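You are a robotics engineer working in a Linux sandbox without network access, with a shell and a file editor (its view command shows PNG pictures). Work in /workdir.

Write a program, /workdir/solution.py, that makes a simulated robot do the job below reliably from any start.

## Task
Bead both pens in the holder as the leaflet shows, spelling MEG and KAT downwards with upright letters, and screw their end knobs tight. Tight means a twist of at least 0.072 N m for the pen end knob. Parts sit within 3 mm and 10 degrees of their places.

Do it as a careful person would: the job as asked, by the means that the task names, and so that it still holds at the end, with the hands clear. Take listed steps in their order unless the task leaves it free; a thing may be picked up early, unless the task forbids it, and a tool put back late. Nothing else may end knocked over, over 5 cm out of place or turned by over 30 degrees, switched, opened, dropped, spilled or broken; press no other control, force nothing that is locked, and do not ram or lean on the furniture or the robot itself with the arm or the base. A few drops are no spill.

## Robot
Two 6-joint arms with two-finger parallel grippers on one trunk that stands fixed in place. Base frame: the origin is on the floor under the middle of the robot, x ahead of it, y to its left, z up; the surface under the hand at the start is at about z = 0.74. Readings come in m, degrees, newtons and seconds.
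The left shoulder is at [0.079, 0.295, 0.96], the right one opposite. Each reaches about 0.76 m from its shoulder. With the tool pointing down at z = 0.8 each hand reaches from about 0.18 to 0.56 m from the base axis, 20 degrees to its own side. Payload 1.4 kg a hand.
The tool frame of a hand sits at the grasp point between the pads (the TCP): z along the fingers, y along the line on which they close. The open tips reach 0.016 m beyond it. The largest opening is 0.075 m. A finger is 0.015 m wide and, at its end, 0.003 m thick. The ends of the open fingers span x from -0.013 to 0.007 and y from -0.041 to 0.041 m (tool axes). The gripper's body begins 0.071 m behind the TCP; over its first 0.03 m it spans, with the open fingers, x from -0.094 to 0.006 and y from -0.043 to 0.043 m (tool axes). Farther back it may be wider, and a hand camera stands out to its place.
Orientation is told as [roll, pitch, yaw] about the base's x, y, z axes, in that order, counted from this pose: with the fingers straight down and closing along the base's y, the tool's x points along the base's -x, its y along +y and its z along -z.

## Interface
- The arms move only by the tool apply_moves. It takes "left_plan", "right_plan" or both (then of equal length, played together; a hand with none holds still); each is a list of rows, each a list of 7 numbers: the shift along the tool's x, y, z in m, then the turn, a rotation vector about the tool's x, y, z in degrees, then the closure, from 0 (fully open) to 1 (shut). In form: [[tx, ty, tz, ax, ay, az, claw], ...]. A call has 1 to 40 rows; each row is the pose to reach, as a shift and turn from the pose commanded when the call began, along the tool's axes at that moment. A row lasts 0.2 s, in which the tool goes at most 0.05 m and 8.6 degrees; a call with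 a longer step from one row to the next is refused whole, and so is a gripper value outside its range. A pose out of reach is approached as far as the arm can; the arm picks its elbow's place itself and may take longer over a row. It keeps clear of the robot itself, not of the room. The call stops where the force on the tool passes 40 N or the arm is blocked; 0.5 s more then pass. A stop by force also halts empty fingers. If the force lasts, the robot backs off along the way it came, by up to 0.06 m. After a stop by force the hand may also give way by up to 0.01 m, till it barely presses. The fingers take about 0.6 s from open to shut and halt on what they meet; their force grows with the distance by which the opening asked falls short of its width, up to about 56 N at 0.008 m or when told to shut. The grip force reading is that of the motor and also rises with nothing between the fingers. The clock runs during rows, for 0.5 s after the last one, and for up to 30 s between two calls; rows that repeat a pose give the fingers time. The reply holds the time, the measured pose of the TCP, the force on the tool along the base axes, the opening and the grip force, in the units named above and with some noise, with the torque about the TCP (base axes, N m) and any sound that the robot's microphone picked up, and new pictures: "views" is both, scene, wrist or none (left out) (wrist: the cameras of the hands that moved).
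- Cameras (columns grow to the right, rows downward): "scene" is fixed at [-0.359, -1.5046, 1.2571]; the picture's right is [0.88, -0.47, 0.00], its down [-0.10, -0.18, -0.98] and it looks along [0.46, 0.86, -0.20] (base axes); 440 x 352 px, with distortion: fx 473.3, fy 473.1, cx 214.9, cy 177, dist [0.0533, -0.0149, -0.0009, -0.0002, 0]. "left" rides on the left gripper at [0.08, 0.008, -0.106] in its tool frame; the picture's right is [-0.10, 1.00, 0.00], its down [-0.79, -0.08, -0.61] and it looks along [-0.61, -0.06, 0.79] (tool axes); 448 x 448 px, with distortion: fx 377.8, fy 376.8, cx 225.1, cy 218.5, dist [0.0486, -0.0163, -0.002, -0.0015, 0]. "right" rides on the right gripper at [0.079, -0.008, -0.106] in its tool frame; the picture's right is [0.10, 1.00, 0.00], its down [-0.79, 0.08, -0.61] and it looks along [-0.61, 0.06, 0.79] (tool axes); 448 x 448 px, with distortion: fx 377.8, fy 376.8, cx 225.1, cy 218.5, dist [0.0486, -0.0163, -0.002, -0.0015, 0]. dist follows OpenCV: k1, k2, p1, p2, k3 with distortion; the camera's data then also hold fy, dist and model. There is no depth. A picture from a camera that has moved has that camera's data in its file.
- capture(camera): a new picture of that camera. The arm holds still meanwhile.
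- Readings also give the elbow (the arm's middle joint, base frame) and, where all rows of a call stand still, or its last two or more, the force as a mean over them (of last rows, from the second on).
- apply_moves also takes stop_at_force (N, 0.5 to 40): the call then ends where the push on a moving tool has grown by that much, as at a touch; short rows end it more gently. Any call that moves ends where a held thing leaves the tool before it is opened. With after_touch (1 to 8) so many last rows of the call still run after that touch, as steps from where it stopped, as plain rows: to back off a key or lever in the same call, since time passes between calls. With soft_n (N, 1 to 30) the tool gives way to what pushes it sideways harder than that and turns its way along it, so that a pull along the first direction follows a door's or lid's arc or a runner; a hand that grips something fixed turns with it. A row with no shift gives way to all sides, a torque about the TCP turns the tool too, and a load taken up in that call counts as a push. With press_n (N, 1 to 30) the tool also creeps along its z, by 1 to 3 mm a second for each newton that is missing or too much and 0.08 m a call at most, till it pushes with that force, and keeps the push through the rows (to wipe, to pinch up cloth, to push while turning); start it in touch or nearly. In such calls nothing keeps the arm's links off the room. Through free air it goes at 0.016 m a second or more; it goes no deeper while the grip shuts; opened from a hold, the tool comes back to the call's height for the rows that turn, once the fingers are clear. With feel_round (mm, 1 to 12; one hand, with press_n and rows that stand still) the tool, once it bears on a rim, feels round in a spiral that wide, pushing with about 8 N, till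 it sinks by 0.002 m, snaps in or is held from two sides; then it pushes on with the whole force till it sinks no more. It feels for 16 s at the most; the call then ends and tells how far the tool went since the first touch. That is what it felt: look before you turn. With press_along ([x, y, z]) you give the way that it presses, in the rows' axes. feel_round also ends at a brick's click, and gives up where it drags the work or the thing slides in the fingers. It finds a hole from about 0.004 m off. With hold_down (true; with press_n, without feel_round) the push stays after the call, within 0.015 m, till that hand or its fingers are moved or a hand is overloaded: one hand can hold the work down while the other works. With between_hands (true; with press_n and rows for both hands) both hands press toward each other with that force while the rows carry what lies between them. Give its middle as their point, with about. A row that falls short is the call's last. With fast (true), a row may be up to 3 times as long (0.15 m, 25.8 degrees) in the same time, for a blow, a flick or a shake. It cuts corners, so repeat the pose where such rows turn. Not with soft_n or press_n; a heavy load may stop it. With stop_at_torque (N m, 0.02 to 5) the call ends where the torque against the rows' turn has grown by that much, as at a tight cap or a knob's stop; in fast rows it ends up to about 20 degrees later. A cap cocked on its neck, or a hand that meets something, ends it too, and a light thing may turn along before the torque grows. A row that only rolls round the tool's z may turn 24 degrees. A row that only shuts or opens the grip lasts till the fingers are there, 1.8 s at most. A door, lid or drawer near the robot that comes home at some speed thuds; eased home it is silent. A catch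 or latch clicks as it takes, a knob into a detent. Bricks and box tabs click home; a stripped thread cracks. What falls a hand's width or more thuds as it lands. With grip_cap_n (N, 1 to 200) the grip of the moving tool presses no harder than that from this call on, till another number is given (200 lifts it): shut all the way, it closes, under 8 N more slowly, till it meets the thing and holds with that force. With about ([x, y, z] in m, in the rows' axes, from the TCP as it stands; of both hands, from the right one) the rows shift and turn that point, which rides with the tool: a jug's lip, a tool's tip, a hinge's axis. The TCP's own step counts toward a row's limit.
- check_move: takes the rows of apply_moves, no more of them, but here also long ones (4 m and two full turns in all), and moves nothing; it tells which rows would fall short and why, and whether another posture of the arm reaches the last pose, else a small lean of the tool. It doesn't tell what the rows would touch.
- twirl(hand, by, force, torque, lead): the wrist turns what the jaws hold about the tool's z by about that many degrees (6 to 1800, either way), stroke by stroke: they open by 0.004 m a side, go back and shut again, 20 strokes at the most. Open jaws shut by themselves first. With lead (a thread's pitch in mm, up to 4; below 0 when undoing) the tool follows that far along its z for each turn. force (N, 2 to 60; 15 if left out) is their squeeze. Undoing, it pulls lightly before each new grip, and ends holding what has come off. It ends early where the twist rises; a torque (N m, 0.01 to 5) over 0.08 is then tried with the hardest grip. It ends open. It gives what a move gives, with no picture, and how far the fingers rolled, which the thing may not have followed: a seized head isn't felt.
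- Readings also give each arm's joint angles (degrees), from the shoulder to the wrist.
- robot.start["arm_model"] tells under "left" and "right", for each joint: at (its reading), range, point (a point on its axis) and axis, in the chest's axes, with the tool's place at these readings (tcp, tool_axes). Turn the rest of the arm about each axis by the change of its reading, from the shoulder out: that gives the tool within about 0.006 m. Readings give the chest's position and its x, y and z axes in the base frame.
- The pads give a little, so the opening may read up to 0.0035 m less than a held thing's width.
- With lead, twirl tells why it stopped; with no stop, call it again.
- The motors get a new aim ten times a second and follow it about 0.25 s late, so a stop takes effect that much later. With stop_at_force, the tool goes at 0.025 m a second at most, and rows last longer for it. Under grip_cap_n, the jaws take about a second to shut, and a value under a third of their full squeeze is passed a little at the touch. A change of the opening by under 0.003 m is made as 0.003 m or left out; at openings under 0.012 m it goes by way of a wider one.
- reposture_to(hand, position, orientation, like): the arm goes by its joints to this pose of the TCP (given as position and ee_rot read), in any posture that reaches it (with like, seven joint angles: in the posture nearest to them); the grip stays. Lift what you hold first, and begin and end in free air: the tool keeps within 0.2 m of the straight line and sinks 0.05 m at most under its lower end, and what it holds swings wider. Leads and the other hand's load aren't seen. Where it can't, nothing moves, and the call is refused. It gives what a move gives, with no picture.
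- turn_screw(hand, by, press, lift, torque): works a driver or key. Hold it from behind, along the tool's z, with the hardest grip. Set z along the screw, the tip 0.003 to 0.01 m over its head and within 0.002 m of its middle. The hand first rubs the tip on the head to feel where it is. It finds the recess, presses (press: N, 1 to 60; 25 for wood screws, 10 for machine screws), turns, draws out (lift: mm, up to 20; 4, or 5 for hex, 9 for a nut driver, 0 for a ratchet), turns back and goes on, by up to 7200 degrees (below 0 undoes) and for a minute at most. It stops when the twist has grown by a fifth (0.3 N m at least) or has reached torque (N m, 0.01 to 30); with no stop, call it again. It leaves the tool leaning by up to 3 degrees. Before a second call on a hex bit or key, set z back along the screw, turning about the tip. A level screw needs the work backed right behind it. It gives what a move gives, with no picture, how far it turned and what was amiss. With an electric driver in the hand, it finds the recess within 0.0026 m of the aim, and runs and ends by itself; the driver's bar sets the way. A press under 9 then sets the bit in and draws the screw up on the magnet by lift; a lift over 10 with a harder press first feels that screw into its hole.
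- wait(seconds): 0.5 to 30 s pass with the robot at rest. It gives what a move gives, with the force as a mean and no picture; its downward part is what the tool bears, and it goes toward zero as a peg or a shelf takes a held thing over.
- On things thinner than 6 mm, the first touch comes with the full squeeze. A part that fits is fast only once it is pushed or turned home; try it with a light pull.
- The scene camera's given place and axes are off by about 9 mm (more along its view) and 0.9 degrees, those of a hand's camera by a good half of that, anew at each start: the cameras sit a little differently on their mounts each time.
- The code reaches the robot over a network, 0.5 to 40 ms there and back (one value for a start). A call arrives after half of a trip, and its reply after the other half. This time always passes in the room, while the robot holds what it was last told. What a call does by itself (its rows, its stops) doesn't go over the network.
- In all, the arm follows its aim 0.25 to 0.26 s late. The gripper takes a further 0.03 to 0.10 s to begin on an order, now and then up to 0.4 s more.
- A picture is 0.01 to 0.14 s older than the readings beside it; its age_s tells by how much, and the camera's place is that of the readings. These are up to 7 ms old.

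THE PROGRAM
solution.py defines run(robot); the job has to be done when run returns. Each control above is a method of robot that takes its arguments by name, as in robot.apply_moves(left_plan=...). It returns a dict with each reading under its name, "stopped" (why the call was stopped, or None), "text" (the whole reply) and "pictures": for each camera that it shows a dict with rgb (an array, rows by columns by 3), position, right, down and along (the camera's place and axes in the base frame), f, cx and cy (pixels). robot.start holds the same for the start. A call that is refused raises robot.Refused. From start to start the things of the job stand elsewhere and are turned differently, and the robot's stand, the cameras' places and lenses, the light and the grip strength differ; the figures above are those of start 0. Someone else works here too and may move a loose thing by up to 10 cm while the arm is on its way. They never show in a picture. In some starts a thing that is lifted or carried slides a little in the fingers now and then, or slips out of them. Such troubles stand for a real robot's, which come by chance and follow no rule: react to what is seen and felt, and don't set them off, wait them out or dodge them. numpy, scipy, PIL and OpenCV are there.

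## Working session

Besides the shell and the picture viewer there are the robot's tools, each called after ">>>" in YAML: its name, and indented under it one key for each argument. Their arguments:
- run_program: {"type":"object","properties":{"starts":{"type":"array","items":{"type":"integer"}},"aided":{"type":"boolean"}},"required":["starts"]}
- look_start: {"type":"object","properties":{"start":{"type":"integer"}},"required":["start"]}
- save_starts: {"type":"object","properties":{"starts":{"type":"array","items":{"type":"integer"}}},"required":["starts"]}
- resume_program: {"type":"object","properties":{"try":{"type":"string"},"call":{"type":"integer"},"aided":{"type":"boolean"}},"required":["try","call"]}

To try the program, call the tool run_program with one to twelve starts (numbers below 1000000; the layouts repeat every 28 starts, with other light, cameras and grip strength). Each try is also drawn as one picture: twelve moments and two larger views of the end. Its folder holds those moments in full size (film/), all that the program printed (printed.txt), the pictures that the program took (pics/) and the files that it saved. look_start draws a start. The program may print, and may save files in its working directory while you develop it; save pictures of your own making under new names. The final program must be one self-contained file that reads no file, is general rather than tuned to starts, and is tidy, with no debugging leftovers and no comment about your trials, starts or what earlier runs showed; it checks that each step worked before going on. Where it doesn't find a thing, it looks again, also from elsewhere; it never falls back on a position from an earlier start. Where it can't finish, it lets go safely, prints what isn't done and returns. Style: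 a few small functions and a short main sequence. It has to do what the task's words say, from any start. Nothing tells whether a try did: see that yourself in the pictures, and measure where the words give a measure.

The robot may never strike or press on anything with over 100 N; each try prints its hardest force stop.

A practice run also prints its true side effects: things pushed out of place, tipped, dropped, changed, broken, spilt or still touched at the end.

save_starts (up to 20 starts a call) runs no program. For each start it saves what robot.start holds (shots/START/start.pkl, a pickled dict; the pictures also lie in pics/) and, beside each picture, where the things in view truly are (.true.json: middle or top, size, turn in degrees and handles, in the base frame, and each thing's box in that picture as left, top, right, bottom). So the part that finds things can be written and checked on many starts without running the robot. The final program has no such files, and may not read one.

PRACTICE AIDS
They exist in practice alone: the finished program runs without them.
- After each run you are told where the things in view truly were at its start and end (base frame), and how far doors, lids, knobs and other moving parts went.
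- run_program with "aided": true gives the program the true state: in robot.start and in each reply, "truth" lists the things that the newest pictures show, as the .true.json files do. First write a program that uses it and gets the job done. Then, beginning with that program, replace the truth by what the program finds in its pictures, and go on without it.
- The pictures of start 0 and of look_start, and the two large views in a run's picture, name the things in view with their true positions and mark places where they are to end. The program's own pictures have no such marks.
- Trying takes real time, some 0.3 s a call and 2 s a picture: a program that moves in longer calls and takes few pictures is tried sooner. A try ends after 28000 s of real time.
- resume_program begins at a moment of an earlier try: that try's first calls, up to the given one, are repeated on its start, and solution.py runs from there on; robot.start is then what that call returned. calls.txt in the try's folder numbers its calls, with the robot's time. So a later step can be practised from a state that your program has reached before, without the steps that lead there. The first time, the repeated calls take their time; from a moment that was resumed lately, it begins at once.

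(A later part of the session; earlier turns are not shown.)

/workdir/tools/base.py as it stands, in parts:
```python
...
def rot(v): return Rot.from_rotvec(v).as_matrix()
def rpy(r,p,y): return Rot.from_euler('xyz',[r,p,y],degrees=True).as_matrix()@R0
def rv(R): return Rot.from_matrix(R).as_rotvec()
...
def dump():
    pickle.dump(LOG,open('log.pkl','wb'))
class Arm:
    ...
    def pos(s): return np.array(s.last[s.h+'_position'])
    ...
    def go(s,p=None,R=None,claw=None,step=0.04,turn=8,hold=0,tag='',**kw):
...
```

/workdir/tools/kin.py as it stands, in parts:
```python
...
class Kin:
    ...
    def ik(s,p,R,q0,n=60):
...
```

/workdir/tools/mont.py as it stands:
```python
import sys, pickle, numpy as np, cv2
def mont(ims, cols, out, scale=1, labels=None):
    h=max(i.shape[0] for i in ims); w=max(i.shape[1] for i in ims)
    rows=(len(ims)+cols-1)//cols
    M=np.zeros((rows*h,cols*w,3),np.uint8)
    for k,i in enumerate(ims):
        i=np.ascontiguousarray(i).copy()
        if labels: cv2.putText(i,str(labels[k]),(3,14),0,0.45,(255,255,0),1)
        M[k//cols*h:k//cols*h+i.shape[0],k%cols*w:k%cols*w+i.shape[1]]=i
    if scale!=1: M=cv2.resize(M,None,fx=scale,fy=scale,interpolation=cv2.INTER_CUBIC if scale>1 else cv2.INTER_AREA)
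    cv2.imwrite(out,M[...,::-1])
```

View /workdir/tmp/a.png

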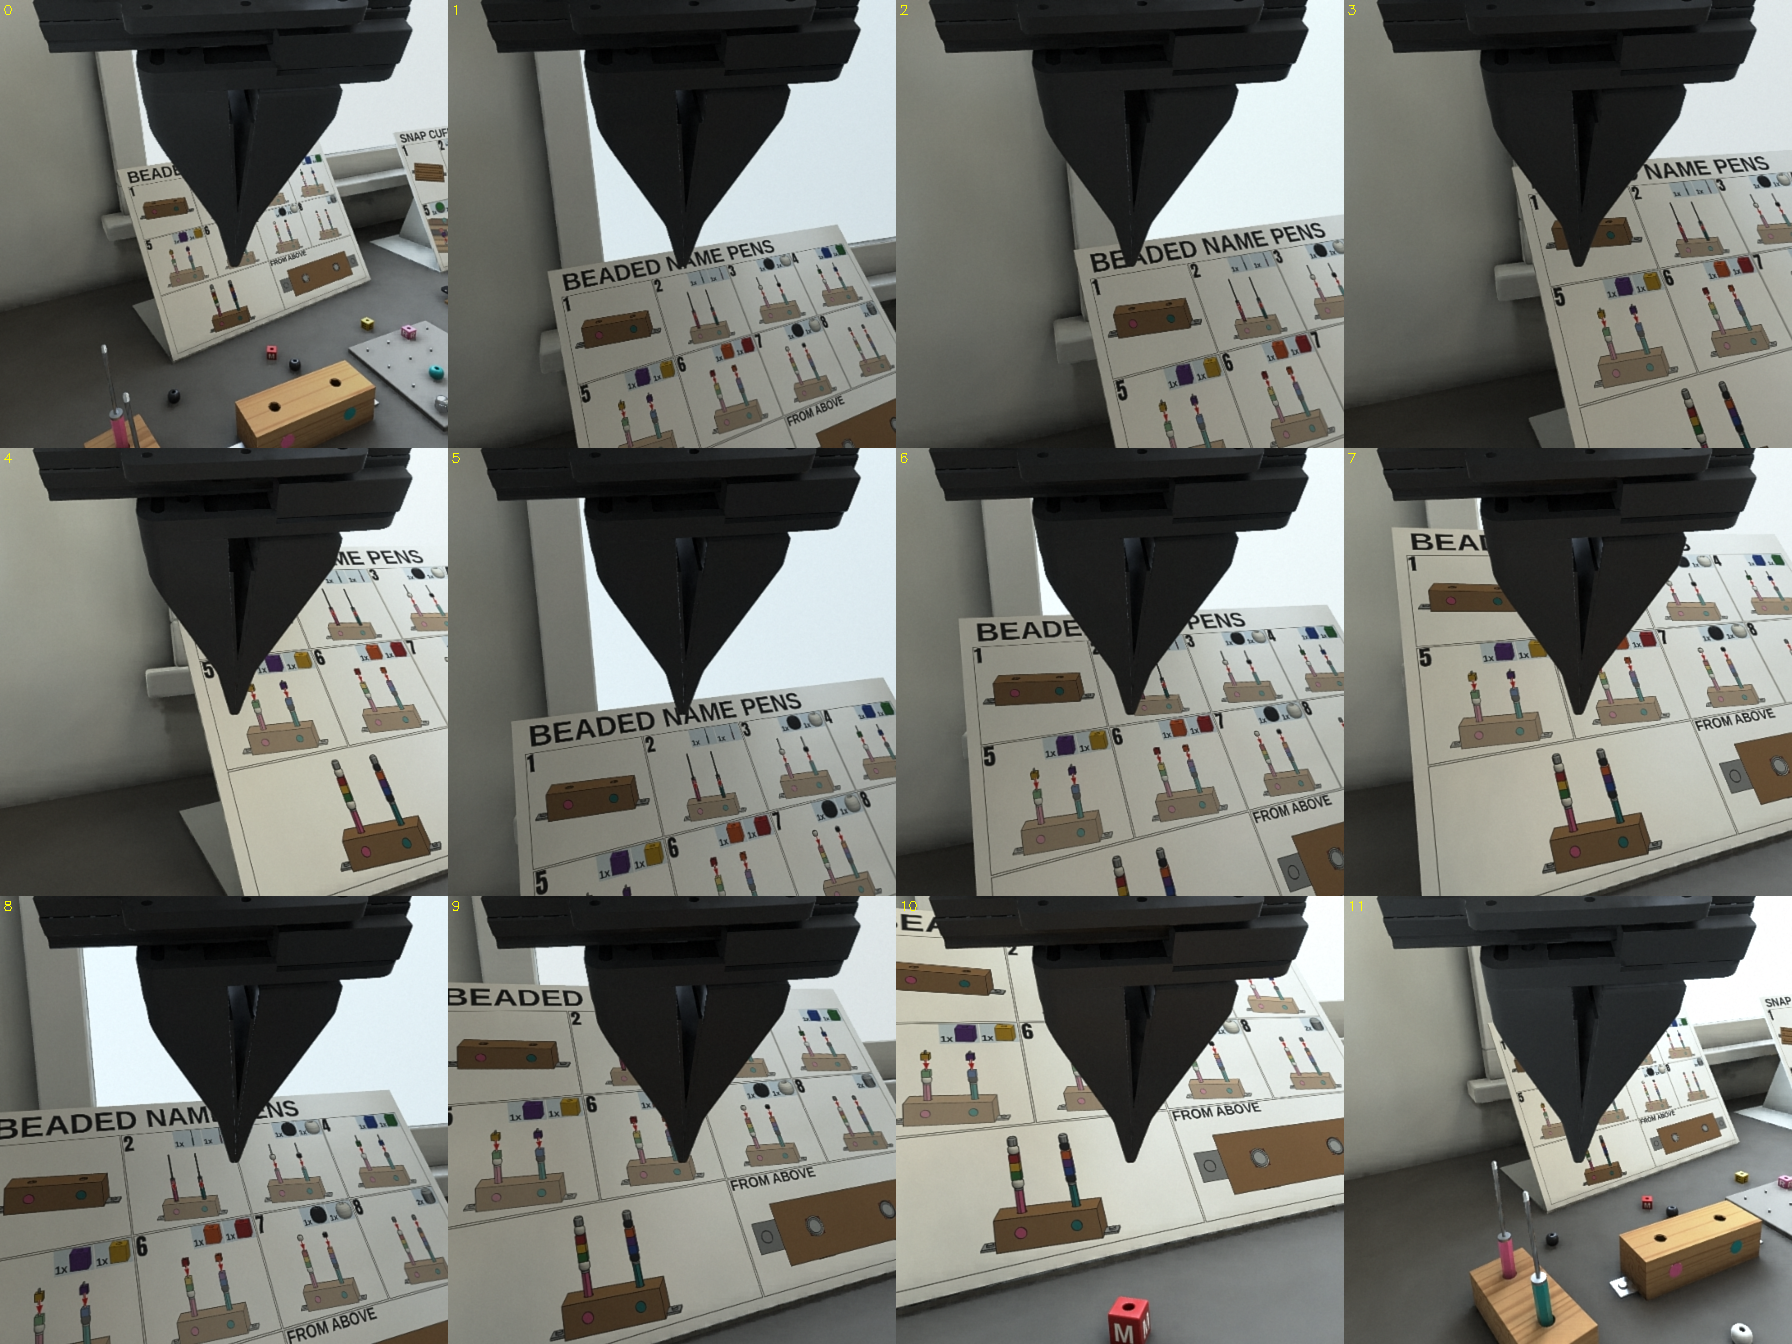

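```bash
cd /workdir; cat tools/base.py > solution.py; cat >> solution.py <<'E'
def run(robot):
    L=Arm(robot,'left');Rr=Arm(robot,'right')
    Rr.go([0.35,-0.25,1.02],rpy(0,-40,7),claw=0,views='wrist')
    Rr.go([0.6,-0.2,1.0],rpy(0,-55,7))
    Rr.go([0.70,-0.19,0.96],rpy(0,-65,7),views='wrist')
    Rr.go([0.70,-0.19,0.90],rpy(0,-65,7),views='wrist')
    Rr.go([0.68,-0.19,0.84],rpy(0,-60,7),views='wrist')
    Rr.go([0.66,-0.15,0.82],rpy(0,-55,7),views='wrist')
    Rr.go([0.70,-0.09,0.88],rpy(0,-70,15),views='wrist')
    Rr.go([0.70,-0.09,0.94],rpy(0,-70,15),views='wrist')
    Rr.go([0.55,-0.2,0.95],rpy(0,-45,7))
    Rr.go([0.48,-0.155,0.82],rpy(0,-20,7),views='wrist')
    Rr.go([0.56,-0.155,0.80],rpy(0,-30,7),views='wrist')
    Rr.go([0.44,-0.098,0.79],rpy(0,-45,7),views='wrist')
    Rr.go([0.45,-0.2,0.9],rpy(0,-30,0))
    Rr.go([0.35,-0.35,1.0],rpy(0,-30,0))
    L.go([0.35,0.1,1.02],rpy(0,-40,-10),claw=0)
    L.go([0.6,0.08,1.0],rpy(0,-55,-10))
    L.go([0.68,0.05,0.94],rpy(0,-68,-10),views='wrist')
    L.go([0.68,0.05,0.88],rpy(0,-65,-10),views='wrist')
    L.go([0.67,0.05,0.83],rpy(0,-65,-10),views='wrist')
    L.go([0.55,0.05,0.92],rpy(0,-45,-10))
    L.go([0.53,0.06,0.84],rpy(0,-20,-10),views='wrist')
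    L.go([0.40,0.06,0.84],rpy(0,-20,-10),views='wrist')
    L.go([0.35,0.09,0.79],rpy(0,-30,-10),views='wrist')
    L.go([0.38,0.2,0.87],rpy(0,-50,0),views='wrist')
    dump()
E
```

```text
(no output)
```

>>> run_program:
  starts: [2]
  aided: true

```text
start 2: the program ran to its end; ended at 31 s after 24 calls; force stops 0; side effects: none; picture: runs/005_start2/film.png
truly, at the start (base frame, m): pink pen middle [0.533, 0.247, 0.823], turned -78.0 degrees; white round bead middle [0.407, 0.079, 0.747], turned -3.0 degrees; green letter bead middle [0.358, -0.143, 0.747], turned -148.0 degrees; yellow letter bead middle [0.619, -0.145, 0.747], turned -172.0 degrees; red letter bead middle [0.626, 0.023, 0.747], turned -123.0 degrees; white round bead middle [0.32, -0.287, 0.747], turned -116.0 degrees; teal pen middle [0.465, 0.236, 0.823], turned -78.0 degrees; black round bead middle [0.61, 0.176, 0.747], turned -89.0 degrees; blue letter bead middle [0.526, -0.268, 0.747], turned -130.0 degrees; purple letter bead middle [0.348, 0.097, 0.747], turned -104.0 degrees; orange letter bead middle [0.354, -0.213, 0.747], turned -97.0 degrees; black round bead middle [0.59, 0.008, 0.747], turned -163.0 degrees; pen end knob middle [0.453, -0.098, 0.756], turned 90.0 degrees; pen end knob middle [0.453, -0.212, 0.756], turned 90.0 degrees; pen rack middle [0.499, 0.24, 0.76], turned -78.0 degrees; brown leather cuff middle [0.53, -0.412, 0.759], turned 0.0 degrees
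truly, at the end (base frame, m): pink pen middle [0.533, 0.247, 0.823], turned -78.0 degrees; white round bead middle [0.407, 0.079, 0.747], turned -3.0 degrees; green letter bead middle [0.358, -0.143, 0.747], turned -148.0 degrees; yellow letter bead middle [0.619, -0.145, 0.747], turned -172.0 degrees; red letter bead middle [0.626, 0.023, 0.747], turned -123.0 degrees; white round bead middle [0.32, -0.287, 0.747], turned -116.0 degrees; teal pen middle [0.465, 0.236, 0.823], turned -78.0 degrees; black round bead middle [0.61, 0.176, 0.747], turned -89.0 degrees; blue letter bead middle [0.526, -0.268, 0.747], turned -130.0 degrees; purple letter bead middle [0.348, 0.097, 0.747], turned -104.0 degrees; orange letter bead middle [0.354, -0.213, 0.747], turned -97.0 degrees; black round bead middle [0.59, 0.008, 0.747], turned -163.0 degrees; pen end knob middle [0.453, -0.098, 0.756], turned 90.0 degrees; pen end knob middle [0.453, -0.212, 0.756], turned 90.0 degrees; pen rack middle [0.499, 0.24, 0.76], turned -78.0 degrees; black leather cuff middle [0.53, -0.328, 0.759], turned 0.0 degrees
t 5.7 cmd [ 0.7  -0.19  0.9 ] err [-2.5 -1.2  1.1] [-0.1086  0.1882 -0.1811] F [1.1, 0.7, 2.9] w 0.075 0.0 None
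 right t 6.7 cmd [ 0.68 -0.19  0.84] err [-1.8 -1.6  0.2] [-0.0496 -0.0061 -0.1866] F [1.5, -0.1, 1.9] w 0.075 0.1 None
 right t 7.6 cmd [ 0.66 -0.15  0.82] err [-0.3 -1.1  1.3] [ 0.0124 -0.0992  0.2   ] F [-1.3, 0.2, -0.6] w 0.075 0.0 None
 right t 8.7 cmd [ 0.7  -0.09  0.88] err [-0.7 -1.5 -0.9] [-0.018   0.2021 -0.2061] F [-6.4, -2.5, 0.6] w 0.075 0.1 None
 right t 9.7 cmd [ 0.7  -0.09  0.94] err [ 0.6 -0.9 -3.8] [-0.018   0.2021 -0.2061] F [-4.4, -1.7, -1.6] w 0.075 0.0 None
 right t 11.3 cmd [ 0.55 -0.2   0.95] err [ 2.1  1.7 -0.8] [ 0.0122 -0.0993 -0.    ] F [-3.9, -0.3, -1.1] w 0.075 0.0 None
 right t 12.7 cmd [ 0.48  -0.155  0.82 ] err [ 2.4 -0.1  0.9] [ 0.0491 -0.397   0.1   ] F [-6.6, -1.5, 0.6] w 0.075 0.1 None
 right t 13.9 cmd [ 0.56  -0.155  0.8  ] err [ 0.9 -0.5  1.4] [-0.098   0.0889 -0.2499] F [-1.0, 0.2, 1.2] w 0.075 0.1 None
 right t 15.2 cmd [ 0.44  -0.098  0.79 ] err [ 0.2 -0.8  1. ] [-0.178   0.28    0.1589] F [2.9, 1.6, -1.1] w 0.075 0.0 None
 right t 16.6 cmd [ 0.45 -0.2   0.9 ] err [-0.7  0.5 -1.3] [ 0.1732 -0.0003 -0.1   ] F [-6.5, -1.1, -1.8] w 0.075 0.1 None
 right t 18.4 cmd [ 0.35 -0.35  1.  ] err [ 1.2  0.2 -0.3] [-0.0003 -0.1    -0.3   ] F [0.8, 0.8, -0.9] w 0.075 0.0 None
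 left t 20.1 cmd [0.35 0.1  1.02] err [-0.5 -1.6 -0.2] [-0.0414  0.2102  0.2359] F [2.0, -2.2, 2.3] w 0.075 0.1 None
 left t 22.0 cmd [0.6  0.08 1.  ] err [-2.2  0.5 -0.3] [0.1481 0.1769 0.0636] F [-6.7, 3.6, -1.0] w 0.075 0.0 None
 left t 23.1 cmd [0.68 0.05 0.94] err [-3.1 -2.1  0.5] [-0.  -0.  -0.1] F [-6.4, 3.1, 0.9] w 0.075 0.1 None
 left t 24.2 cmd [0.68 0.05 0.88] err [ 0.5 -0.6  1.8] [ 0.0832 -0.015  -0.2187] F [-7.0, 3.0, 2.3] w 0.075 0.0 None
 left t 25.1 cmd [0.67 0.05 0.83] err [ 1.2 -1.3  0.9] [ 0.0832 -0.015  -0.3187] F [0.5, -0.5, 3.2] w 0.075 0.1 None
 left t 26.4 cmd [0.55 0.05 0.92] err [ 0.   0.6 -1.1] [ 0.0519 -0.1109 -0.2292] F [-4.5, 2.4, -2.4] w 0.075 0.2 None
 left t 27.8 cmd [0.53 0.06 0.84] err [-0.5 -0.1 -0.4] [ 0.0925 -0.0166 -0.3658] F [-9.0, 5.1, -0.4] w 0.075 0.0 None
 left t 29.1 cmd [0.4  0.06 0.84] err [-0.5  0.   0.9] [-0.1673  0.1317 -0.4682] F [5.6, -2.8, -0.7] w 0.075 0.1 None
 left t 30.0 cmd [0.35 0.09 0.79] err [ 0.7 -0.4  1.3] [-0.2732 -0.0527 -0.4502] F [2.7, -2.4, -1.4] w 0.075 0.1 None
 left t 31.4 cmd [0.38 0.2  0.87] err [ 1.6 -1.9  0.3] [-0.0001  0.1     0.1   ] F [1.0, -2.0, -2.3] w 0.075 0.0 None
```

```bash
cd /workdir; python3 - <<'E'
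import sys,pickle; sys.path.insert(0,'tools')
from mont import *
Lg=pickle.load(open('runs/005_start2/log.pkl','rb'))
ims=[p['rgb'][::-1,::-1] for t,r in Lg for c,p in r.get('pictures',{}).items()]
print(len(ims))
mont([ims[i] for i in [1,2,3,5,10,11]],3,'tmp/a.png',labels=list(range(20)),scale=1.45)
mont([ims[i] for i in [7,8,9,13,14,15,16,12]],4,'tmp/b.png',labels=list(range(20)),scale=1.1)
E
```

```text
17
```

View /workdir/tmp/a.png

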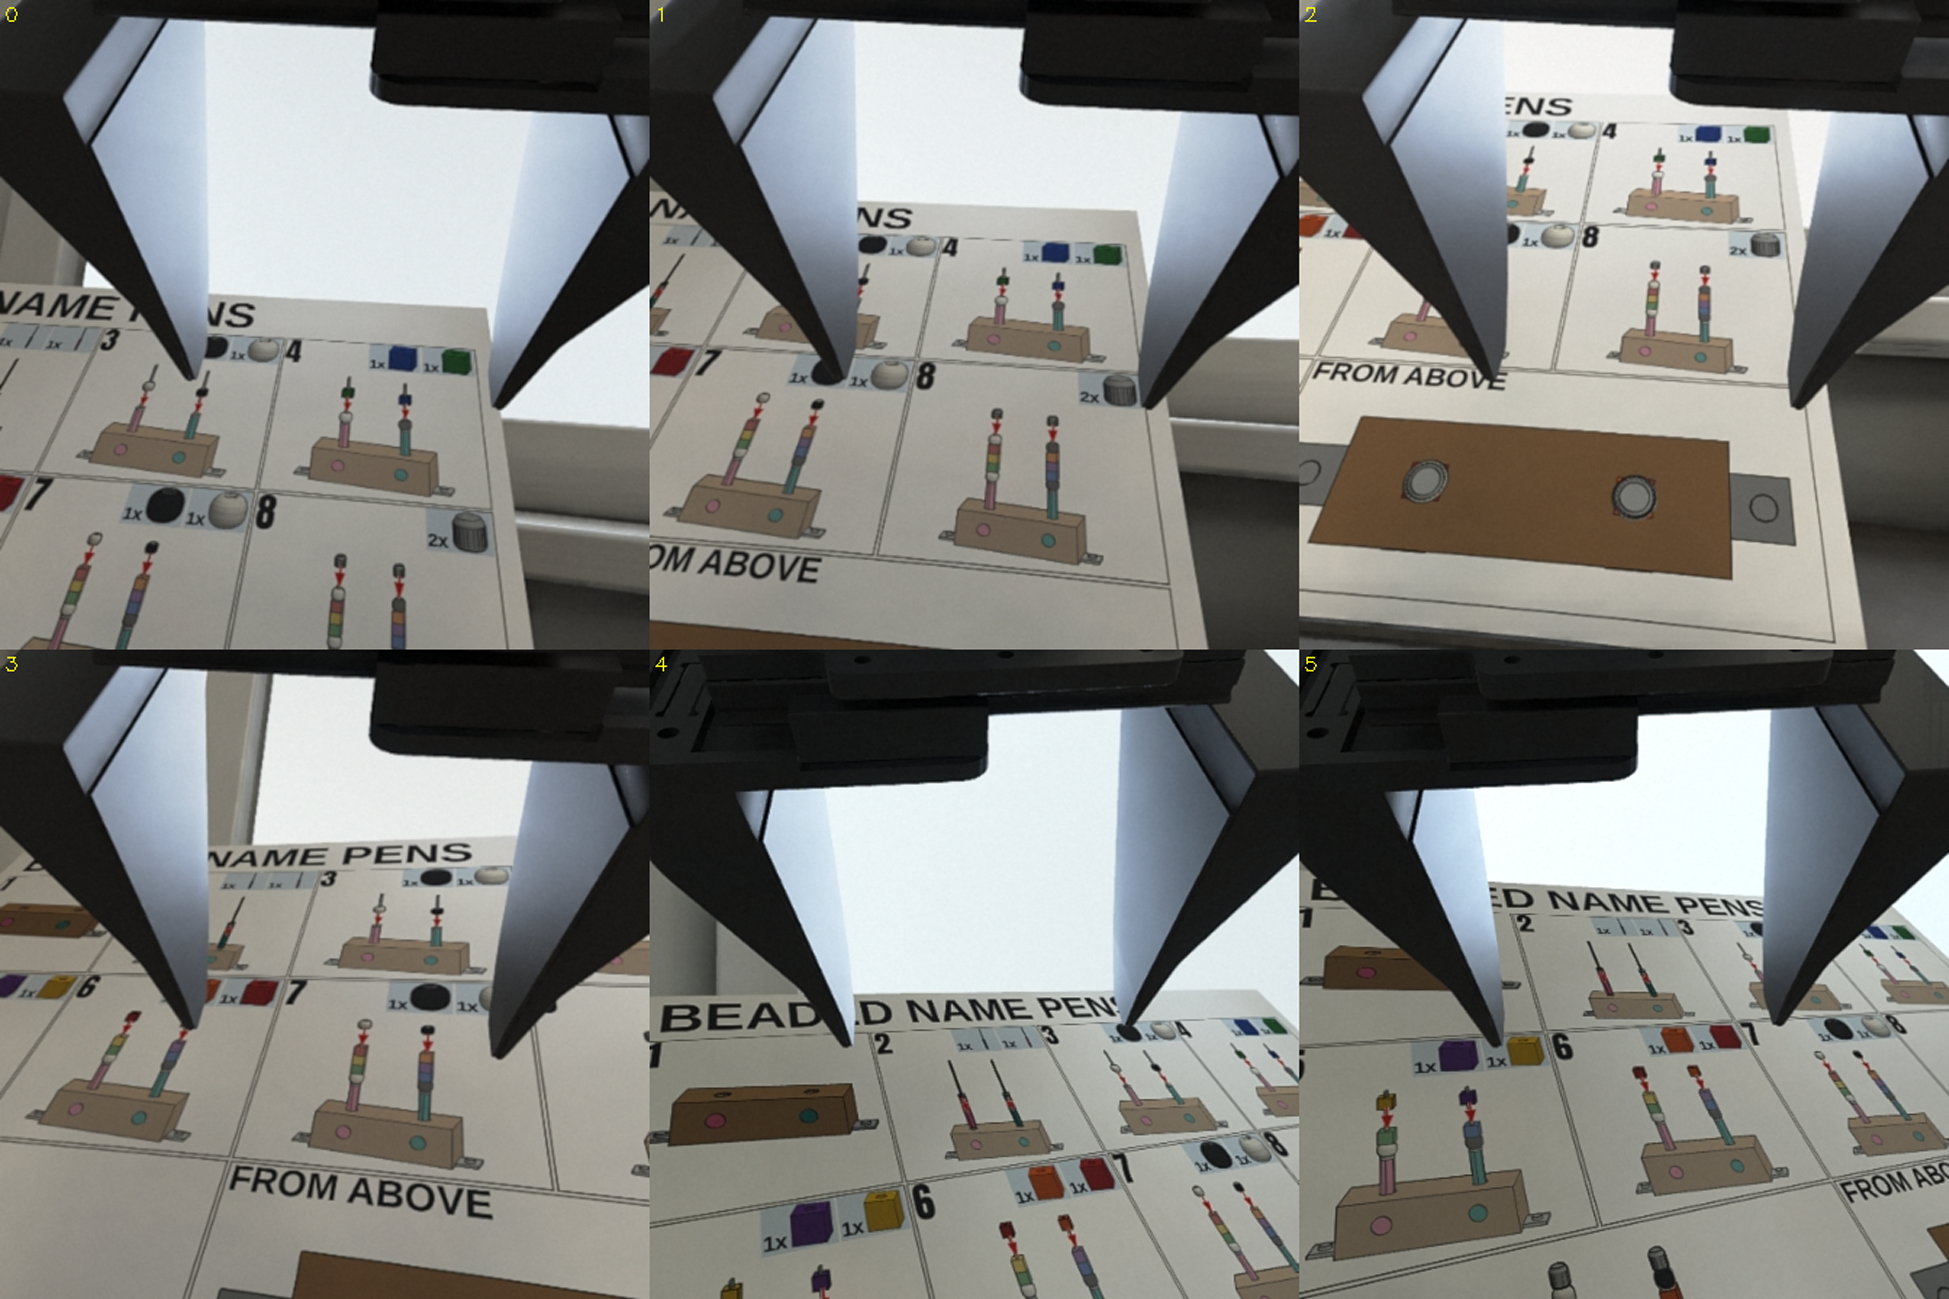

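View /workdir/tmp/b.png

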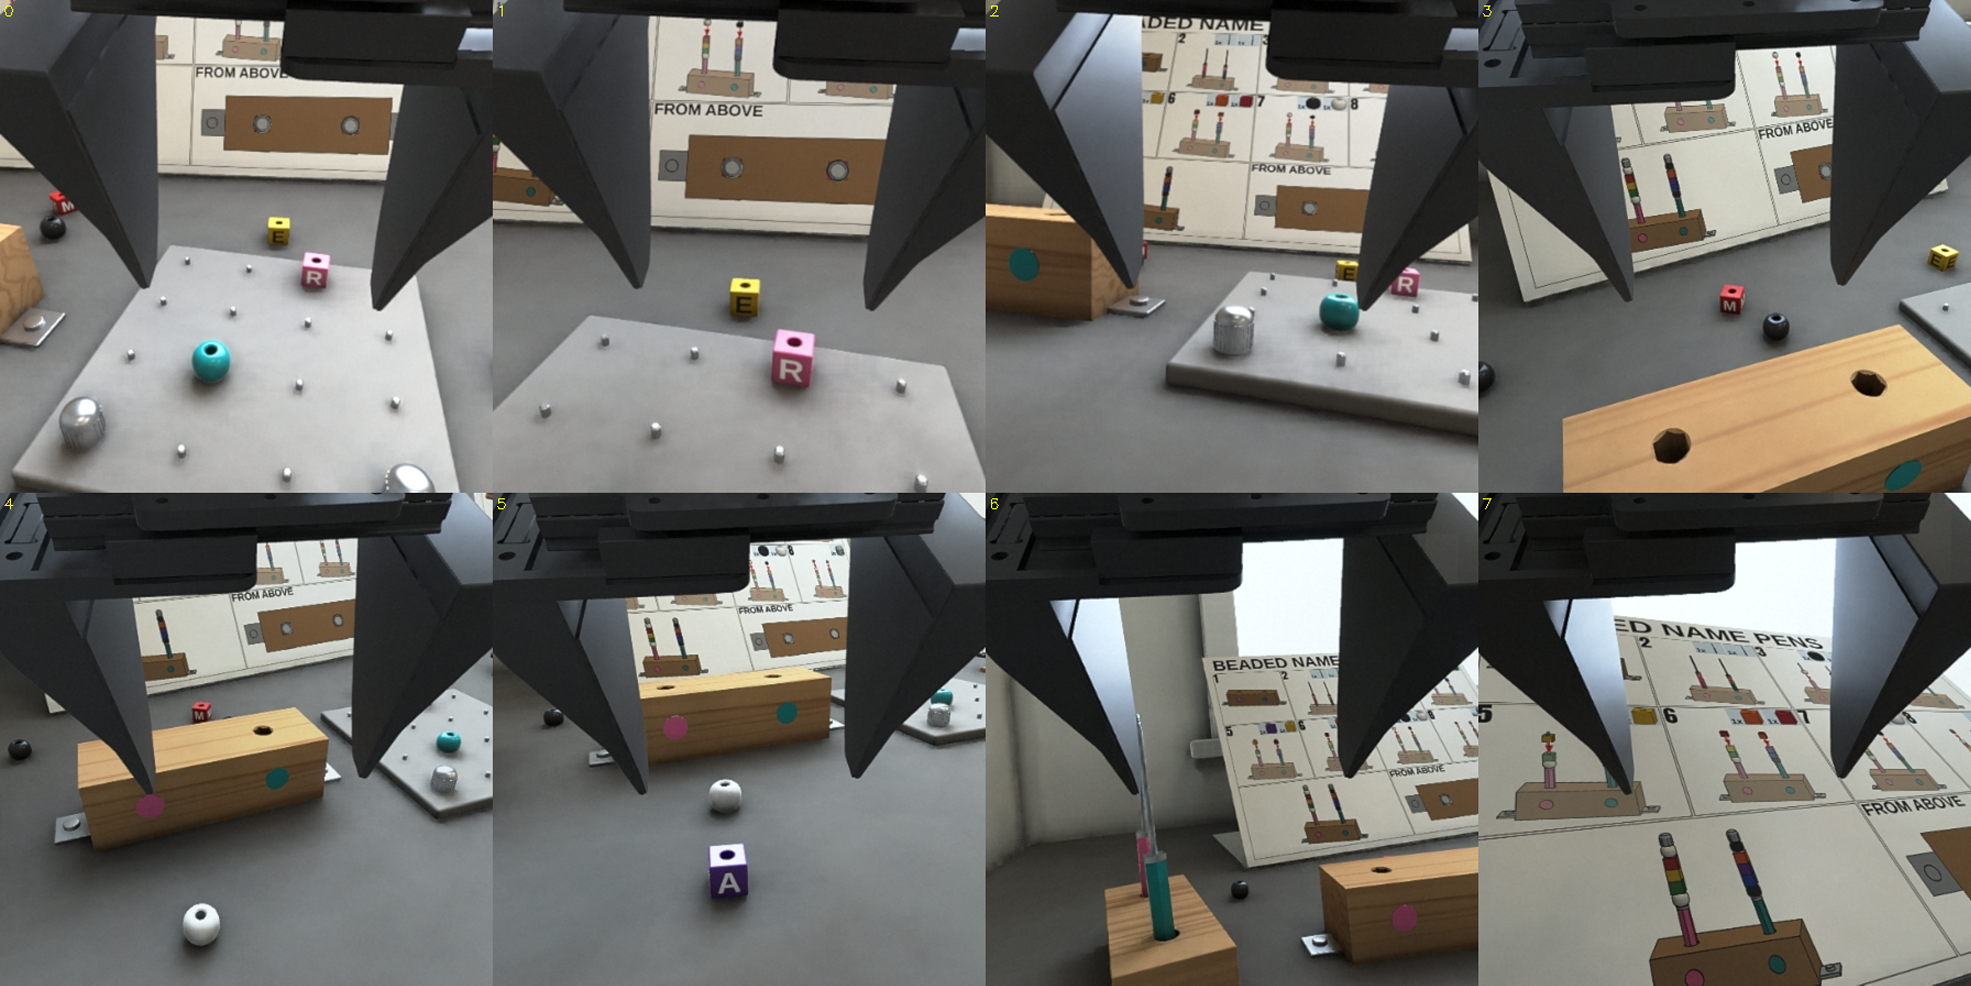

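```bash
cd /workdir
cat tools/base.py tools/kin.py > solution.py; cat >> solution.py <<'E'
def run(robot):
    rng=np.random.default_rng(0)
    A={'left':Arm(robot,'left'),'right':Arm(robot,'right')}
    for h,sg in (('right',-1),('left',1)):
        a=A[h];K=Kin(robot.start,h);n=0
        q=K.at
        while n<40:
            p=np.array([rng.uniform(.3,.62),rng.uniform(-.1,.12) if h=='left' else rng.uniform(-.3,.0),rng.uniform(.84,.98)])
            az=np.degrees(np.arctan2(p[1]-.3*sg,p[0]-.06))
            R=rpy(rng.uniform(-8,8),-rng.uniform(0,42),0.4*az+rng.uniform(-25,25))
            ok=True;qq=q
            for f in np.linspace(.1,1,10):
                qq,e=K.ik(a.p+(p-a.p)*f,a.R@rot(rv(a.R.T@R)*f),qq)
                if e>1e-4 or (np.minimum(qq-K.rng[:,0],K.rng[:,1]-qq)<3).any() or qq[2]<22: ok=False;break
            if not ok: continue
            q=qq;n+=1
            a.go(p,R,views='wrist',tag='cal',hold=1)
        p=np.array([.45,sg*.12,.93]);R=rpy(0,-30,0)
        for k in range(4):
            t=p+rng.uniform(-.02,.02,3)
            a.go(t,R,tag='settle')
            for i in range(4):
                a.go(a.p+(t-a.pos()),R,tag='corr')
                print('   res',(a.pos()-t)*1000)
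        a.go([.3,sg*.4,1.0],rpy(0,-20,0))
    dump()
E
```

```text
(no output)
```

>>> run_program:
  starts: [2,30]
  aided: true

```text
start 2: the program ran to its end; ended at 175 s after 122 calls; force stops 0; side effects: none; picture: runs/006_start2/film.png
truly, at the start (base frame, m): pink pen middle [0.533, 0.247, 0.823], turned -78.0 degrees; white round bead middle [0.407, 0.079, 0.747], turned -3.0 degrees; green letter bead middle [0.358, -0.143, 0.747], turned -148.0 degrees; yellow letter bead middle [0.619, -0.145, 0.747], turned -172.0 degrees; red letter bead middle [0.626, 0.023, 0.747], turned -123.0 degrees; white round bead middle [0.32, -0.287, 0.747], turned -116.0 degrees; teal pen middle [0.465, 0.236, 0.823], turned -78.0 degrees; black round bead middle [0.61, 0.176, 0.747], turned -89.0 degrees; blue letter bead middle [0.526, -0.268, 0.747], turned -130.0 degrees; purple letter bead middle [0.348, 0.097, 0.747], turned -104.0 degrees; orange letter bead middle [0.354, -0.213, 0.747], turned -97.0 degrees; black round bead middle [0.59, 0.008, 0.747], turned -163.0 degrees; pen end knob middle [0.453, -0.098, 0.756], turned 90.0 degrees; pen end knob middle [0.453, -0.212, 0.756], turned 90.0 degrees; pen rack middle [0.499, 0.24, 0.76], turned -78.0 degrees; brown leather cuff middle [0.53, -0.412, 0.759], turned 0.0 degrees
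truly, at the end (base frame, m): pink pen middle [0.533, 0.247, 0.823], turned -78.0 degrees; white round bead middle [0.407, 0.079, 0.747], turned -3.0 degrees; green letter bead middle [0.358, -0.143, 0.747], turned -148.0 degrees; yellow letter bead middle [0.619, -0.145, 0.747], turned -172.0 degrees; red letter bead middle [0.626, 0.023, 0.747], turned -123.0 degrees; white round bead middle [0.32, -0.287, 0.747], turned -116.0 degrees; teal pen middle [0.465, 0.236, 0.823], turned -78.0 degrees; black round bead middle [0.61, 0.176, 0.747], turned -89.0 degrees; blue letter bead middle [0.526, -0.268, 0.747], turned -130.0 degrees; purple letter bead middle [0.348, 0.097, 0.747], turned -104.0 degrees; orange letter bead middle [0.354, -0.213, 0.747], turned -97.0 degrees; black round bead middle [0.59, 0.008, 0.747], turned -163.0 degrees; pen end knob middle [0.453, -0.098, 0.756], turned 90.0 degrees; pen end knob middle [0.453, -0.212, 0.756], turned 90.0 degrees; brown leather cuff middle [0.53, -0.412, 0.759], turned 0.0 degrees; beige leather cuff middle [0.53, -0.37, 0.759], turned 0.0 degrees
-1.7093] [ 0.0866 -0.0001 -0.05  ] F [0.8, -0.6, -0.1] w 0.075 0.0 None
corr left t 163.6 cmd [0.4318 0.1281 0.9205] err [ 0.1747 -1.6756 -0.9186] [ 0.0866 -0.1     0.0501] F [-2.9, 1.1, -0.9] w 0.075 0.0 None
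   res [ 0.8874 -0.2378  0.7907]
corr left t 164.3 cmd [0.4309 0.1283 0.9197] err [-0.3379 -0.8134 -1.7279] [ 0.1734  0.0998 -0.0002] F [3.1, -2.3, 0.3] w 0.075 0.0 None
   res [-0.5126  0.8622 -0.8093]
corr left t 165.0 cmd [0.4315 0.1275 0.9205] err [-0.1505 -1.0511 -1.0372] [ 0.0866 -0.0001 -0.05  ] F [-2.1, 0.2, -2.2] w 0.075 0.1 None
   res [ 0.1874 -0.2378  0.6907]
corr left t 165.8 cmd [0.4313 0.1277 0.9198] err [ 0.0368 -1.2889 -0.3465] [ 0.0866 -0.0001 -0.05  ] F [-0.6, 0.9, -0.6] w 0.075 0.1 None
   res [ 0.1874 -0.2378  0.6907]
settle left t 166.5 cmd [0.4531 0.1318 0.9233] err [ 0.3432 -0.2146  0.2274] [ 0.0865 -0.2     0.0502] F [-5.4, 3.2, -1.6] w 0.075 0.0 None
corr left t 167.2 cmd [0.4527 0.132  0.923 ] err [ 0.1864 -0.1293 -0.0451] [ 0.0866 -0.0999  0.1501] F [1.0, -1.5, 1.4] w 0.075 0.0 None
   res [-0.1568  0.0854 -0.2726]
corr left t 167.9 cmd [0.4529 0.1319 0.9233] err [ 0.1296 -0.5439  0.4823] [ 0.0865 -0.2     0.0502] F [-2.4, 0.3, -0.3] w 0.075 0.1 None
   res [-0.0568 -0.4146  0.5274]
corr left t 168.7 cmd [0.4529 0.1324 0.9228] err [ 0.2728 -0.5586  0.6098] [ 0.173  -0.2     0.1003] F [-0.2, -0.7, 1.2] w 0.075 0.1 None
   res [ 0.1432 -0.0146  0.1274]
corr left t 169.4 cmd [0.4528 0.1324 0.9227] err [-0.284  -0.2732 -0.3628] [ 0.1732 -0.      0.1   ] F [1.4, -1.2, -0.2] w 0.075 0.0 None
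   res [-0.5568  0.2854 -0.9726]
settle left t 170.1 cmd [0.4398 0.129  0.929 ] err [-0.1271 -0.8163  0.3641] [-0.0003 -0.1    -0.3   ] F [4.1, -1.3, -0.5] w 0.075 0.1 None
corr left t 170.8 cmd [0.44   0.1298 0.9287] err [-0.8542 -0.9327  0.1282] [-0.  -0.  -0.3] F [2.2, -1.9, 0.0] w 0.075 0.1 None
   res [-0.7271 -0.1163 -0.2359]
corr left t 171.6 cmd [0.4407 0.1299 0.9289] err [-1.0813 -0.449   0.1923] [-0.   0.  -0.1] F [-1.8, 1.2, -1.2] w 0.075 0.1 None
   res [-0.2271  0.4837  0.0641]
corr left t 172.3 cmd [0.4409 0.1295 0.9288] err [-0.6084 -1.4654  0.4564] [-0.0002 -0.1    -0.2   ] F [-3.1, 1.6, -0.7] w 0.075 0.0 None
   res [ 0.4729 -1.0163  0.2641]
corr left t 173.0 cmd [0.4404 0.1305 0.9286] err [ 0.0645 -1.9817  0.8204] [-0.0001 -0.1    -0.1   ] F [-0.2, -0.5, -0.5] w 0.075 0.0 None
   res [ 0.6729 -0.5163  0.3641]
 left t 175.2 cmd [0.3 0.4 1. ] err [ 0.  -0.1 -0.7] [ 0.0008 -0.3     0.3   ] F [-0.7, -0.7, 0.2] w 0.075 0.1 None

start 30: the program ran to its end; ended at 174 s after 122 calls; force stops 0; side effects: none; picture: runs/006_start30/film.png
truly, at the start (base frame, m): pink pen middle [0.533, 0.247, 0.823], turned -78.0 degrees; white round bead middle [0.407, 0.079, 0.747], turned -3.0 degrees; green letter bead middle [0.358, -0.143, 0.747], turned -148.0 degrees; yellow letter bead middle [0.619, -0.145, 0.747], turned -172.0 degrees; red letter bead middle [0.626, 0.023, 0.747], turned -123.0 degrees; white round bead middle [0.32, -0.287, 0.747], turned -116.0 degrees; teal pen middle [0.465, 0.236, 0.823], turned -78.0 degrees; black round bead middle [0.61, 0.176, 0.747], turned -89.0 degrees; blue letter bead middle [0.526, -0.268, 0.747], turned -130.0 degrees; purple letter bead middle [0.348, 0.097, 0.747], turned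 -104.0 degrees; orange letter bead middle [0.354, -0.213, 0.747], turned -97.0 degrees; black round bead middle [0.59, 0.008, 0.747], turned -163.0 degrees; pen end knob middle [0.453, -0.098, 0.756], turned 90.0 degrees; pen end knob middle [0.453, -0.212, 0.756], turned 90.0 degrees; brown leather cuff middle [0.53, -0.412, 0.759], turned 0.0 degrees; beige leather cuff middle [0.53, -0.37, 0.759], turned 0.0 degrees
truly, at the end (base frame, m): pink pen middle [0.533, 0.247, 0.823], turned -78.0 degrees; white round bead middle [0.407, 0.079, 0.747], turned -3.0 degrees; green letter bead middle [0.358, -0.143, 0.747], turned -148.0 degrees; yellow letter bead middle [0.619, -0.145, 0.747], turned -172.0 degrees; red letter bead middle [0.626, 0.023, 0.747], turned -123.0 degrees; white round bead middle [0.32, -0.287, 0.747], turned -116.0 degrees; teal pen middle [0.465, 0.236, 0.823], turned -78.0 degrees; black round bead middle [0.61, 0.176, 0.747], turned -89.0 degrees; blue letter bead middle [0.526, -0.268, 0.747], turned -130.0 degrees; purple letter bead middle [0.348, 0.097, 0.747], turned -104.0 degrees; orange letter bead middle [0.354, -0.213, 0.747], turned -97.0 degrees; black round bead middle [0.59, 0.008, 0.747], turned -163.0 degrees; pen end knob middle [0.453, -0.098, 0.756], turned 90.0 degrees; pen end knob middle [0.453, -0.212, 0.756], turned 90.0 degrees; brown leather cuff middle [0.53, -0.412, 0.759], turned 0.0 degrees; beige leather cuff middle [0.53, -0.37, 0.759], turned 0.0 degrees
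 -0.1005 -0.0498] F [3.3, -2.9, 0.4] w 0.0749 0.0 None
corr left t 162.2 cmd [0.4306 0.1276 0.9202] err [ 0.7747 -0.7756 -1.7186] [ 0.2596 -0.1002  0.0502] F [0.6, -1.6, -1.0] w 0.0749 0.1 None
   res [ 0.2874  0.1622 -0.3093]
corr left t 162.9 cmd [0.4303 0.1274 0.9205] err [ 0.8621 -0.5134 -1.2279] [ 0.1729 -0.2002  0.0003] F [2.0, -2.7, 0.4] w 0.0749 0.2 None
   res [0.0874 0.2622 0.4907]
corr left t 163.6 cmd [0.4303 0.1272 0.92  ] err [ 0.9495 -0.2511 -0.7372] [ 0.1729 -0.2002  0.0003] F [1.9, -1.3, -0.2] w 0.0749 0.1 None
   res [0.0874 0.2622 0.4907]
corr left t 164.3 cmd [0.4302 0.1269 0.9195] err [ 0.6368 -0.6889 -0.3465] [ 0.1727 -0.2003 -0.0997] F [-0.5, 0.8, -1.3] w 0.0749 0.1 None
   res [-0.3126 -0.4378  0.3907]
settle left t 165.1 cmd [0.4531 0.1318 0.9233] err [ 0.7432 -0.0146 -0.1726] [ 0.173  -0.2     0.1003] F [-6.6, 2.7, -2.0] w 0.0749 0.0 None
corr left t 165.8 cmd [0.4523 0.1318 0.9234] err [ 1.2864 -0.4293 -0.0451] [ 0.1727 -0.3002  0.0005] F [1.4, -0.9, 0.3] w 0.0749 0.0 None
   res [ 0.5432 -0.4146  0.1274]
corr left t 166.5 cmd [0.4518 0.1322 0.9233] err [ 1.7296 -0.8439  0.0823] [ 0.1727 -0.3002  0.0005] F [1.0, -1.1, -0.7] w 0.0749 0.2 None
   res [ 0.4432 -0.4146  0.1274]
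corr left t 167.2 cmd [0.4513 0.1327 0.9232] err [ 1.1728 -0.1586  0.1098] [ 0.2594 -0.2002  0.0505] F [2.5, -0.7, 0.4] w 0.0749 0.0 None
   res [-0.5568  0.6854  0.0274]
corr left t 167.9 cmd [0.4519 0.132  0.9232] err [0.616  0.1268 0.0372] [ 0.2594 -0.2002  0.0505] F [-0.6, 0.6, -1.1] w 0.0749 0.1 None
   res [-0.5568  0.2854 -0.0726]
settle left t 168.6 cmd [0.4398 0.129  0.929 ] err [ 1.3729 -1.0163 -0.7359] [ 0.0863 -0.1002 -0.2499] F [3.1, -2.3, 0.0] w 0.0749 0.0 None
corr left t 169.3 cmd [0.4385 0.13   0.9298] err [ 1.2458 -0.6327 -0.1718] [ 0.0863 -0.1002 -0.2499] F [6.7, -3.5, 1.1] w 0.0749 0.0 None
   res [-0.1271  0.3837  0.5641]
corr left t 170.1 cmd [0.4386 0.1296 0.9292] err [ 0.3187 -0.649  -0.2077] [ 0.1728 -0.1006 -0.2998] F [1.0, 0.6, -0.4] w 0.0749 0.0 None
   res [-0.9271 -0.0163 -0.0359]
corr left t 170.8 cmd [0.4395 0.1297 0.9292] err [ 0.1916 -0.2654  0.0564] [ 0.0863 -0.1002 -0.2499] F [-3.2, 1.8, -0.9] w 0.0749 0.0 None
   res [-0.1271  0.3837  0.2641]
corr left t 171.5 cmd [0.4396 0.1293 0.929 ] err [0.0645 0.1183 0.3204] [ 0.0863 -0.1002 -0.2499] F [-2.0, 0.6, 0.1] w 0.0749 0.0 None
   res [-0.1271  0.3837  0.2641]
 left t 173.6 cmd [0.3 0.4 1. ] err [ 0.  -0.9 -0.4] [-0.0934 -0.2002  0.2656] F [-2.3, -1.7, -1.6] w 0.0749 0.1 None
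```

```bash
cd /workdir; ls runs; grep -A1 -E "^(settle|corr)" runs/*_start2/printed.txt | grep -E "res|settle" | cut -d: -f2- | cut -c1-120 | sed 's/.*txt-//' | head -40
```

```text
002_start1
004_start2
005_start2
006_start2
006_start30
settle right t 75.1 cmd [ 0.4659 -0.1167  0.9116] err [-0.672   0.2672 -0.2087] [0.1732 0.0002 0.2   ] F [-5.7, -4.0, -1
   res [ 0.628  -0.3328  0.4913]
   res [ 0.628  -0.3328  0.4913]
   res [-0.772   0.0672 -1.0087]
   res [0.228  0.2672 0.3913]
settle right t 78.7 cmd [ 0.4585 -0.1172  0.943 ] err [ 1.3405 -0.161  -2.7383] [0.0863 0.2002 0.2498] F [0.1, -1.0, -1.
   res [-0.3595  0.339   0.8617]
   res [-0.2595 -0.161   0.3617]
   res [-0.3595 -0.161   0.3617]
   res [0.6405 0.139  1.4617]
settle right t 82.4 cmd [ 0.4513 -0.1075  0.9499] err [ 0.7136  0.6702 -1.3804] [0.0863 0.2002 0.2498] F [-1.5, -3.2, -2
   res [-0.0864 -0.5298  0.0196]
   res [-0.2864 -0.1298  0.2196]
   res [-0.1864 -0.1298  0.3196]
   res [-0.4864  0.1702  0.1196]
settle right t 86.0 cmd [ 0.444  -0.1332  0.9257] err [-0.0222  0.5591 -1.267 ] [ 0.0001  0.1    -0.1   ] F [3.9, 3.8, 0
   res [-0.0222 -0.0409 -0.467 ]
   res [ 0.1778 -0.3409 -0.467 ]
   res [ 0.5778 -0.8409  0.533 ]
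   res [0.2778 0.4591 0.433 ]
settle left t 158.9 cmd [0.468  0.1012 0.9126] err [ 2.0946 -0.5213  0.7556] [ 0.0863 -0.1002 -0.2499] F [3.8, -1.9, -0.
   res [-1.4054  0.9787 -0.6444]
   res [ 0.2946 -0.3213  0.4556]
   res [ 0.1946 -0.4213  0.6556]
   res [-0.6054  0.4787 -0.4444]
settle left t 162.8 cmd [0.4311 0.1266 0.9188] err [-0.7126 -1.4378 -1.7093] [ 0.0866 -0.0001 -0.05  ] F [0.8, -0.6, -0.
   res [ 0.8874 -0.2378  0.7907]
   res [-0.5126  0.8622 -0.8093]
   res [ 0.1874 -0.2378  0.6907]
   res [ 0.1874 -0.2378  0.6907]
settle left t 166.5 cmd [0.4531 0.1318 0.9233] err [ 0.3432 -0.2146  0.2274] [ 0.0865 -0.2     0.0502] F [-5.4, 3.2, -1.
   res [-0.1568  0.0854 -0.2726]
   res [-0.0568 -0.4146  0.5274]
   res [ 0.1432 -0.0146  0.1274]
   res [-0.5568  0.2854 -0.9726]
settle left t 170.1 cmd [0.4398 0.129  0.929 ] err [-0.1271 -0.8163  0.3641] [-0.0003 -0.1    -0.3   ] F [4.1, -1.3, -0.
   res [-0.7271 -0.1163 -0.2359]
   res [-0.2271  0.4837  0.0641]
   res [ 0.4729 -1.0163  0.2641]
   res [ 0.6729 -0.5163  0.3641]
```

```bash
cd /workdir; cat > tools/sfm.py <<'E'
import sys,pickle,numpy as np,cv2,time
sys.path.insert(0,'tools')
from kin import *
from scipy.optimize import least_squares
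from scipy.sparse import lil_matrix
np.set_printoptions(precision=3,suppress=True,linewidth=200)
def Kmat(P): return np.array([[P['f'],0,P['cx']],[0,P['fy'],P['cy']],[0,0,1]])
def camR(P): return Rot.from_matrix(np.c_[P['right'],P['down'],P['along']]).as_matrix()
def load(run,h):
    Lg=pickle.load(open(f'runs/{run}/log.pkl','rb'))
    return [r for t,r in Lg if t[0]=='cal' and t[1]==h]
def tracks(Rs,h):
    ims=np.array([r['pictures'][h]['rgb'] for r in Rs])
    g=np.array([cv2.cvtColor(i,cv2.COLOR_RGB2GRAY) for i in ims])
    p80=np.percentile(g,35,axis=0); 
    mask=(np.percentile(g,80,axis=0)>0)
    sift=cv2.SIFT_create(contrastThreshold=0.02,enable_precise_upscale=True)
    m=np.full((448,448),255,np.uint8)
    import json
    cv2.fillPoly(m,[np.array(p) for p in ([[0,448],[0,290],[122,160],[140,170],[140,335],[300,335],[305,165],[335,165],[448,280],[448,448]],)],0)
    F=[]
    for r,gi in zip(Rs,g):
        P=r['pictures'][h]
        k,d=sift.detectAndCompute(gi,m)
        uv=np.array([a.pt for a in k]); sz=np.array([a.size for a in k])
        ok=sz<9; uv=uv[ok]; d=d[ok]
        xy=cv2.undistortPoints(uv[:,None],Kmat(P),P['dist'])[:,0]
        F.append((xy,d))
    par={}
    def find(a):
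        while par.setdefault(a,a)!=a: a=par[a]
        return a
    bf=cv2.BFMatcher()
    for i in range(len(F)):
        for j in range(i):
            mm=[a for a,b in bf.knnMatch(F[i][1],F[j][1],k=2) if a.distance<.7*b.distance]
            if len(mm)<12: continue
            a=np.array([F[i][0][x.queryIdx] for x in mm]);b=np.array([F[j][0][x.trainIdx] for x in mm])
            Pi,Pj=Rs[i]['pictures'][h],Rs[j]['pictures'][h]
            ra=np.c_[a,np.ones(len(a))]@camR(Pi).T; rb=np.c_[b,np.ones(len(a))]@camR(Pj).T
            n=np.cross(ra,Pi['position']-Pj['position']); n/=np.linalg.norm(n,axis=1)[:,None]
            ok=np.abs((n*rb).sum(1))<.08
            if ok.sum()<12: continue
            E,inl=cv2.findEssentialMat(a[ok],b[ok],np.eye(3),cv2.RANSAC,.999,.8/378)
            if inl is None or inl.sum()<10: continue
            for x,o in zip(np.array(mm)[ok],inl[:,0]):
                if o: par[find((i,x.queryIdx))]=find((j,x.trainIdx))
    T={}
    for a in list(par): T.setdefault(find(a),[]).append(a)
    T=[t for t in T.values() if len(t)>=3 and len({a[0] for a in t})==len(t)]
    obs=np.array([(k,i,*F[i][0][f]) for k,t in enumerate(T) for i,f in t])
    return obs
if __name__=='__main__':
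    for run in sys.argv[1:]:
        for h in ['left','right']:
            Rs=load(run,h); o=tracks(Rs,h); print(run,h,len(o),o[:,0].max(),np.bincount(o[:,1].astype(int)))
            pickle.dump(o,open(f'tmp/tr_{run}_{h}.pkl','wb'))
E
python3 tools/sfm.py 006_start2 006_start30
```

```text
006_start2 left 4217 789.0 [138 143  95  83  32  75  68 133 209 142  41 191  54  85  79  63  55  58 107  73  98  64  67 130 166  29  67 205 176  35 154 168 203 121  23 189  41  12 220 125]
006_start2 right 2306 503.0 [ 48 105  49  41  89  53 109  32  99  33  31  17  39  53  42  59  51  86  81  36 109  76  26  13 101  42  45 104   9  90  41  97  14  66  37 103  37  47  38  58]
006_start30 left 2860 553.0 [ 95  92  63  55  25  52  57  74 147  83  21 137  29  54  55  55  40  50  68  49  40  42  46  95 120  26  61 137  95  27 105 129 136  84  13 149  26   2 131  95]
006_start30 right 2146 468.0 [ 70  92  39  29  96  44  77  33 115  32  27  16  36  47  32  58  61  91  80  21  89  68  15   4  98  31  30 108   4 101  53  67   9  53  36 105  44  42  41  52]
```

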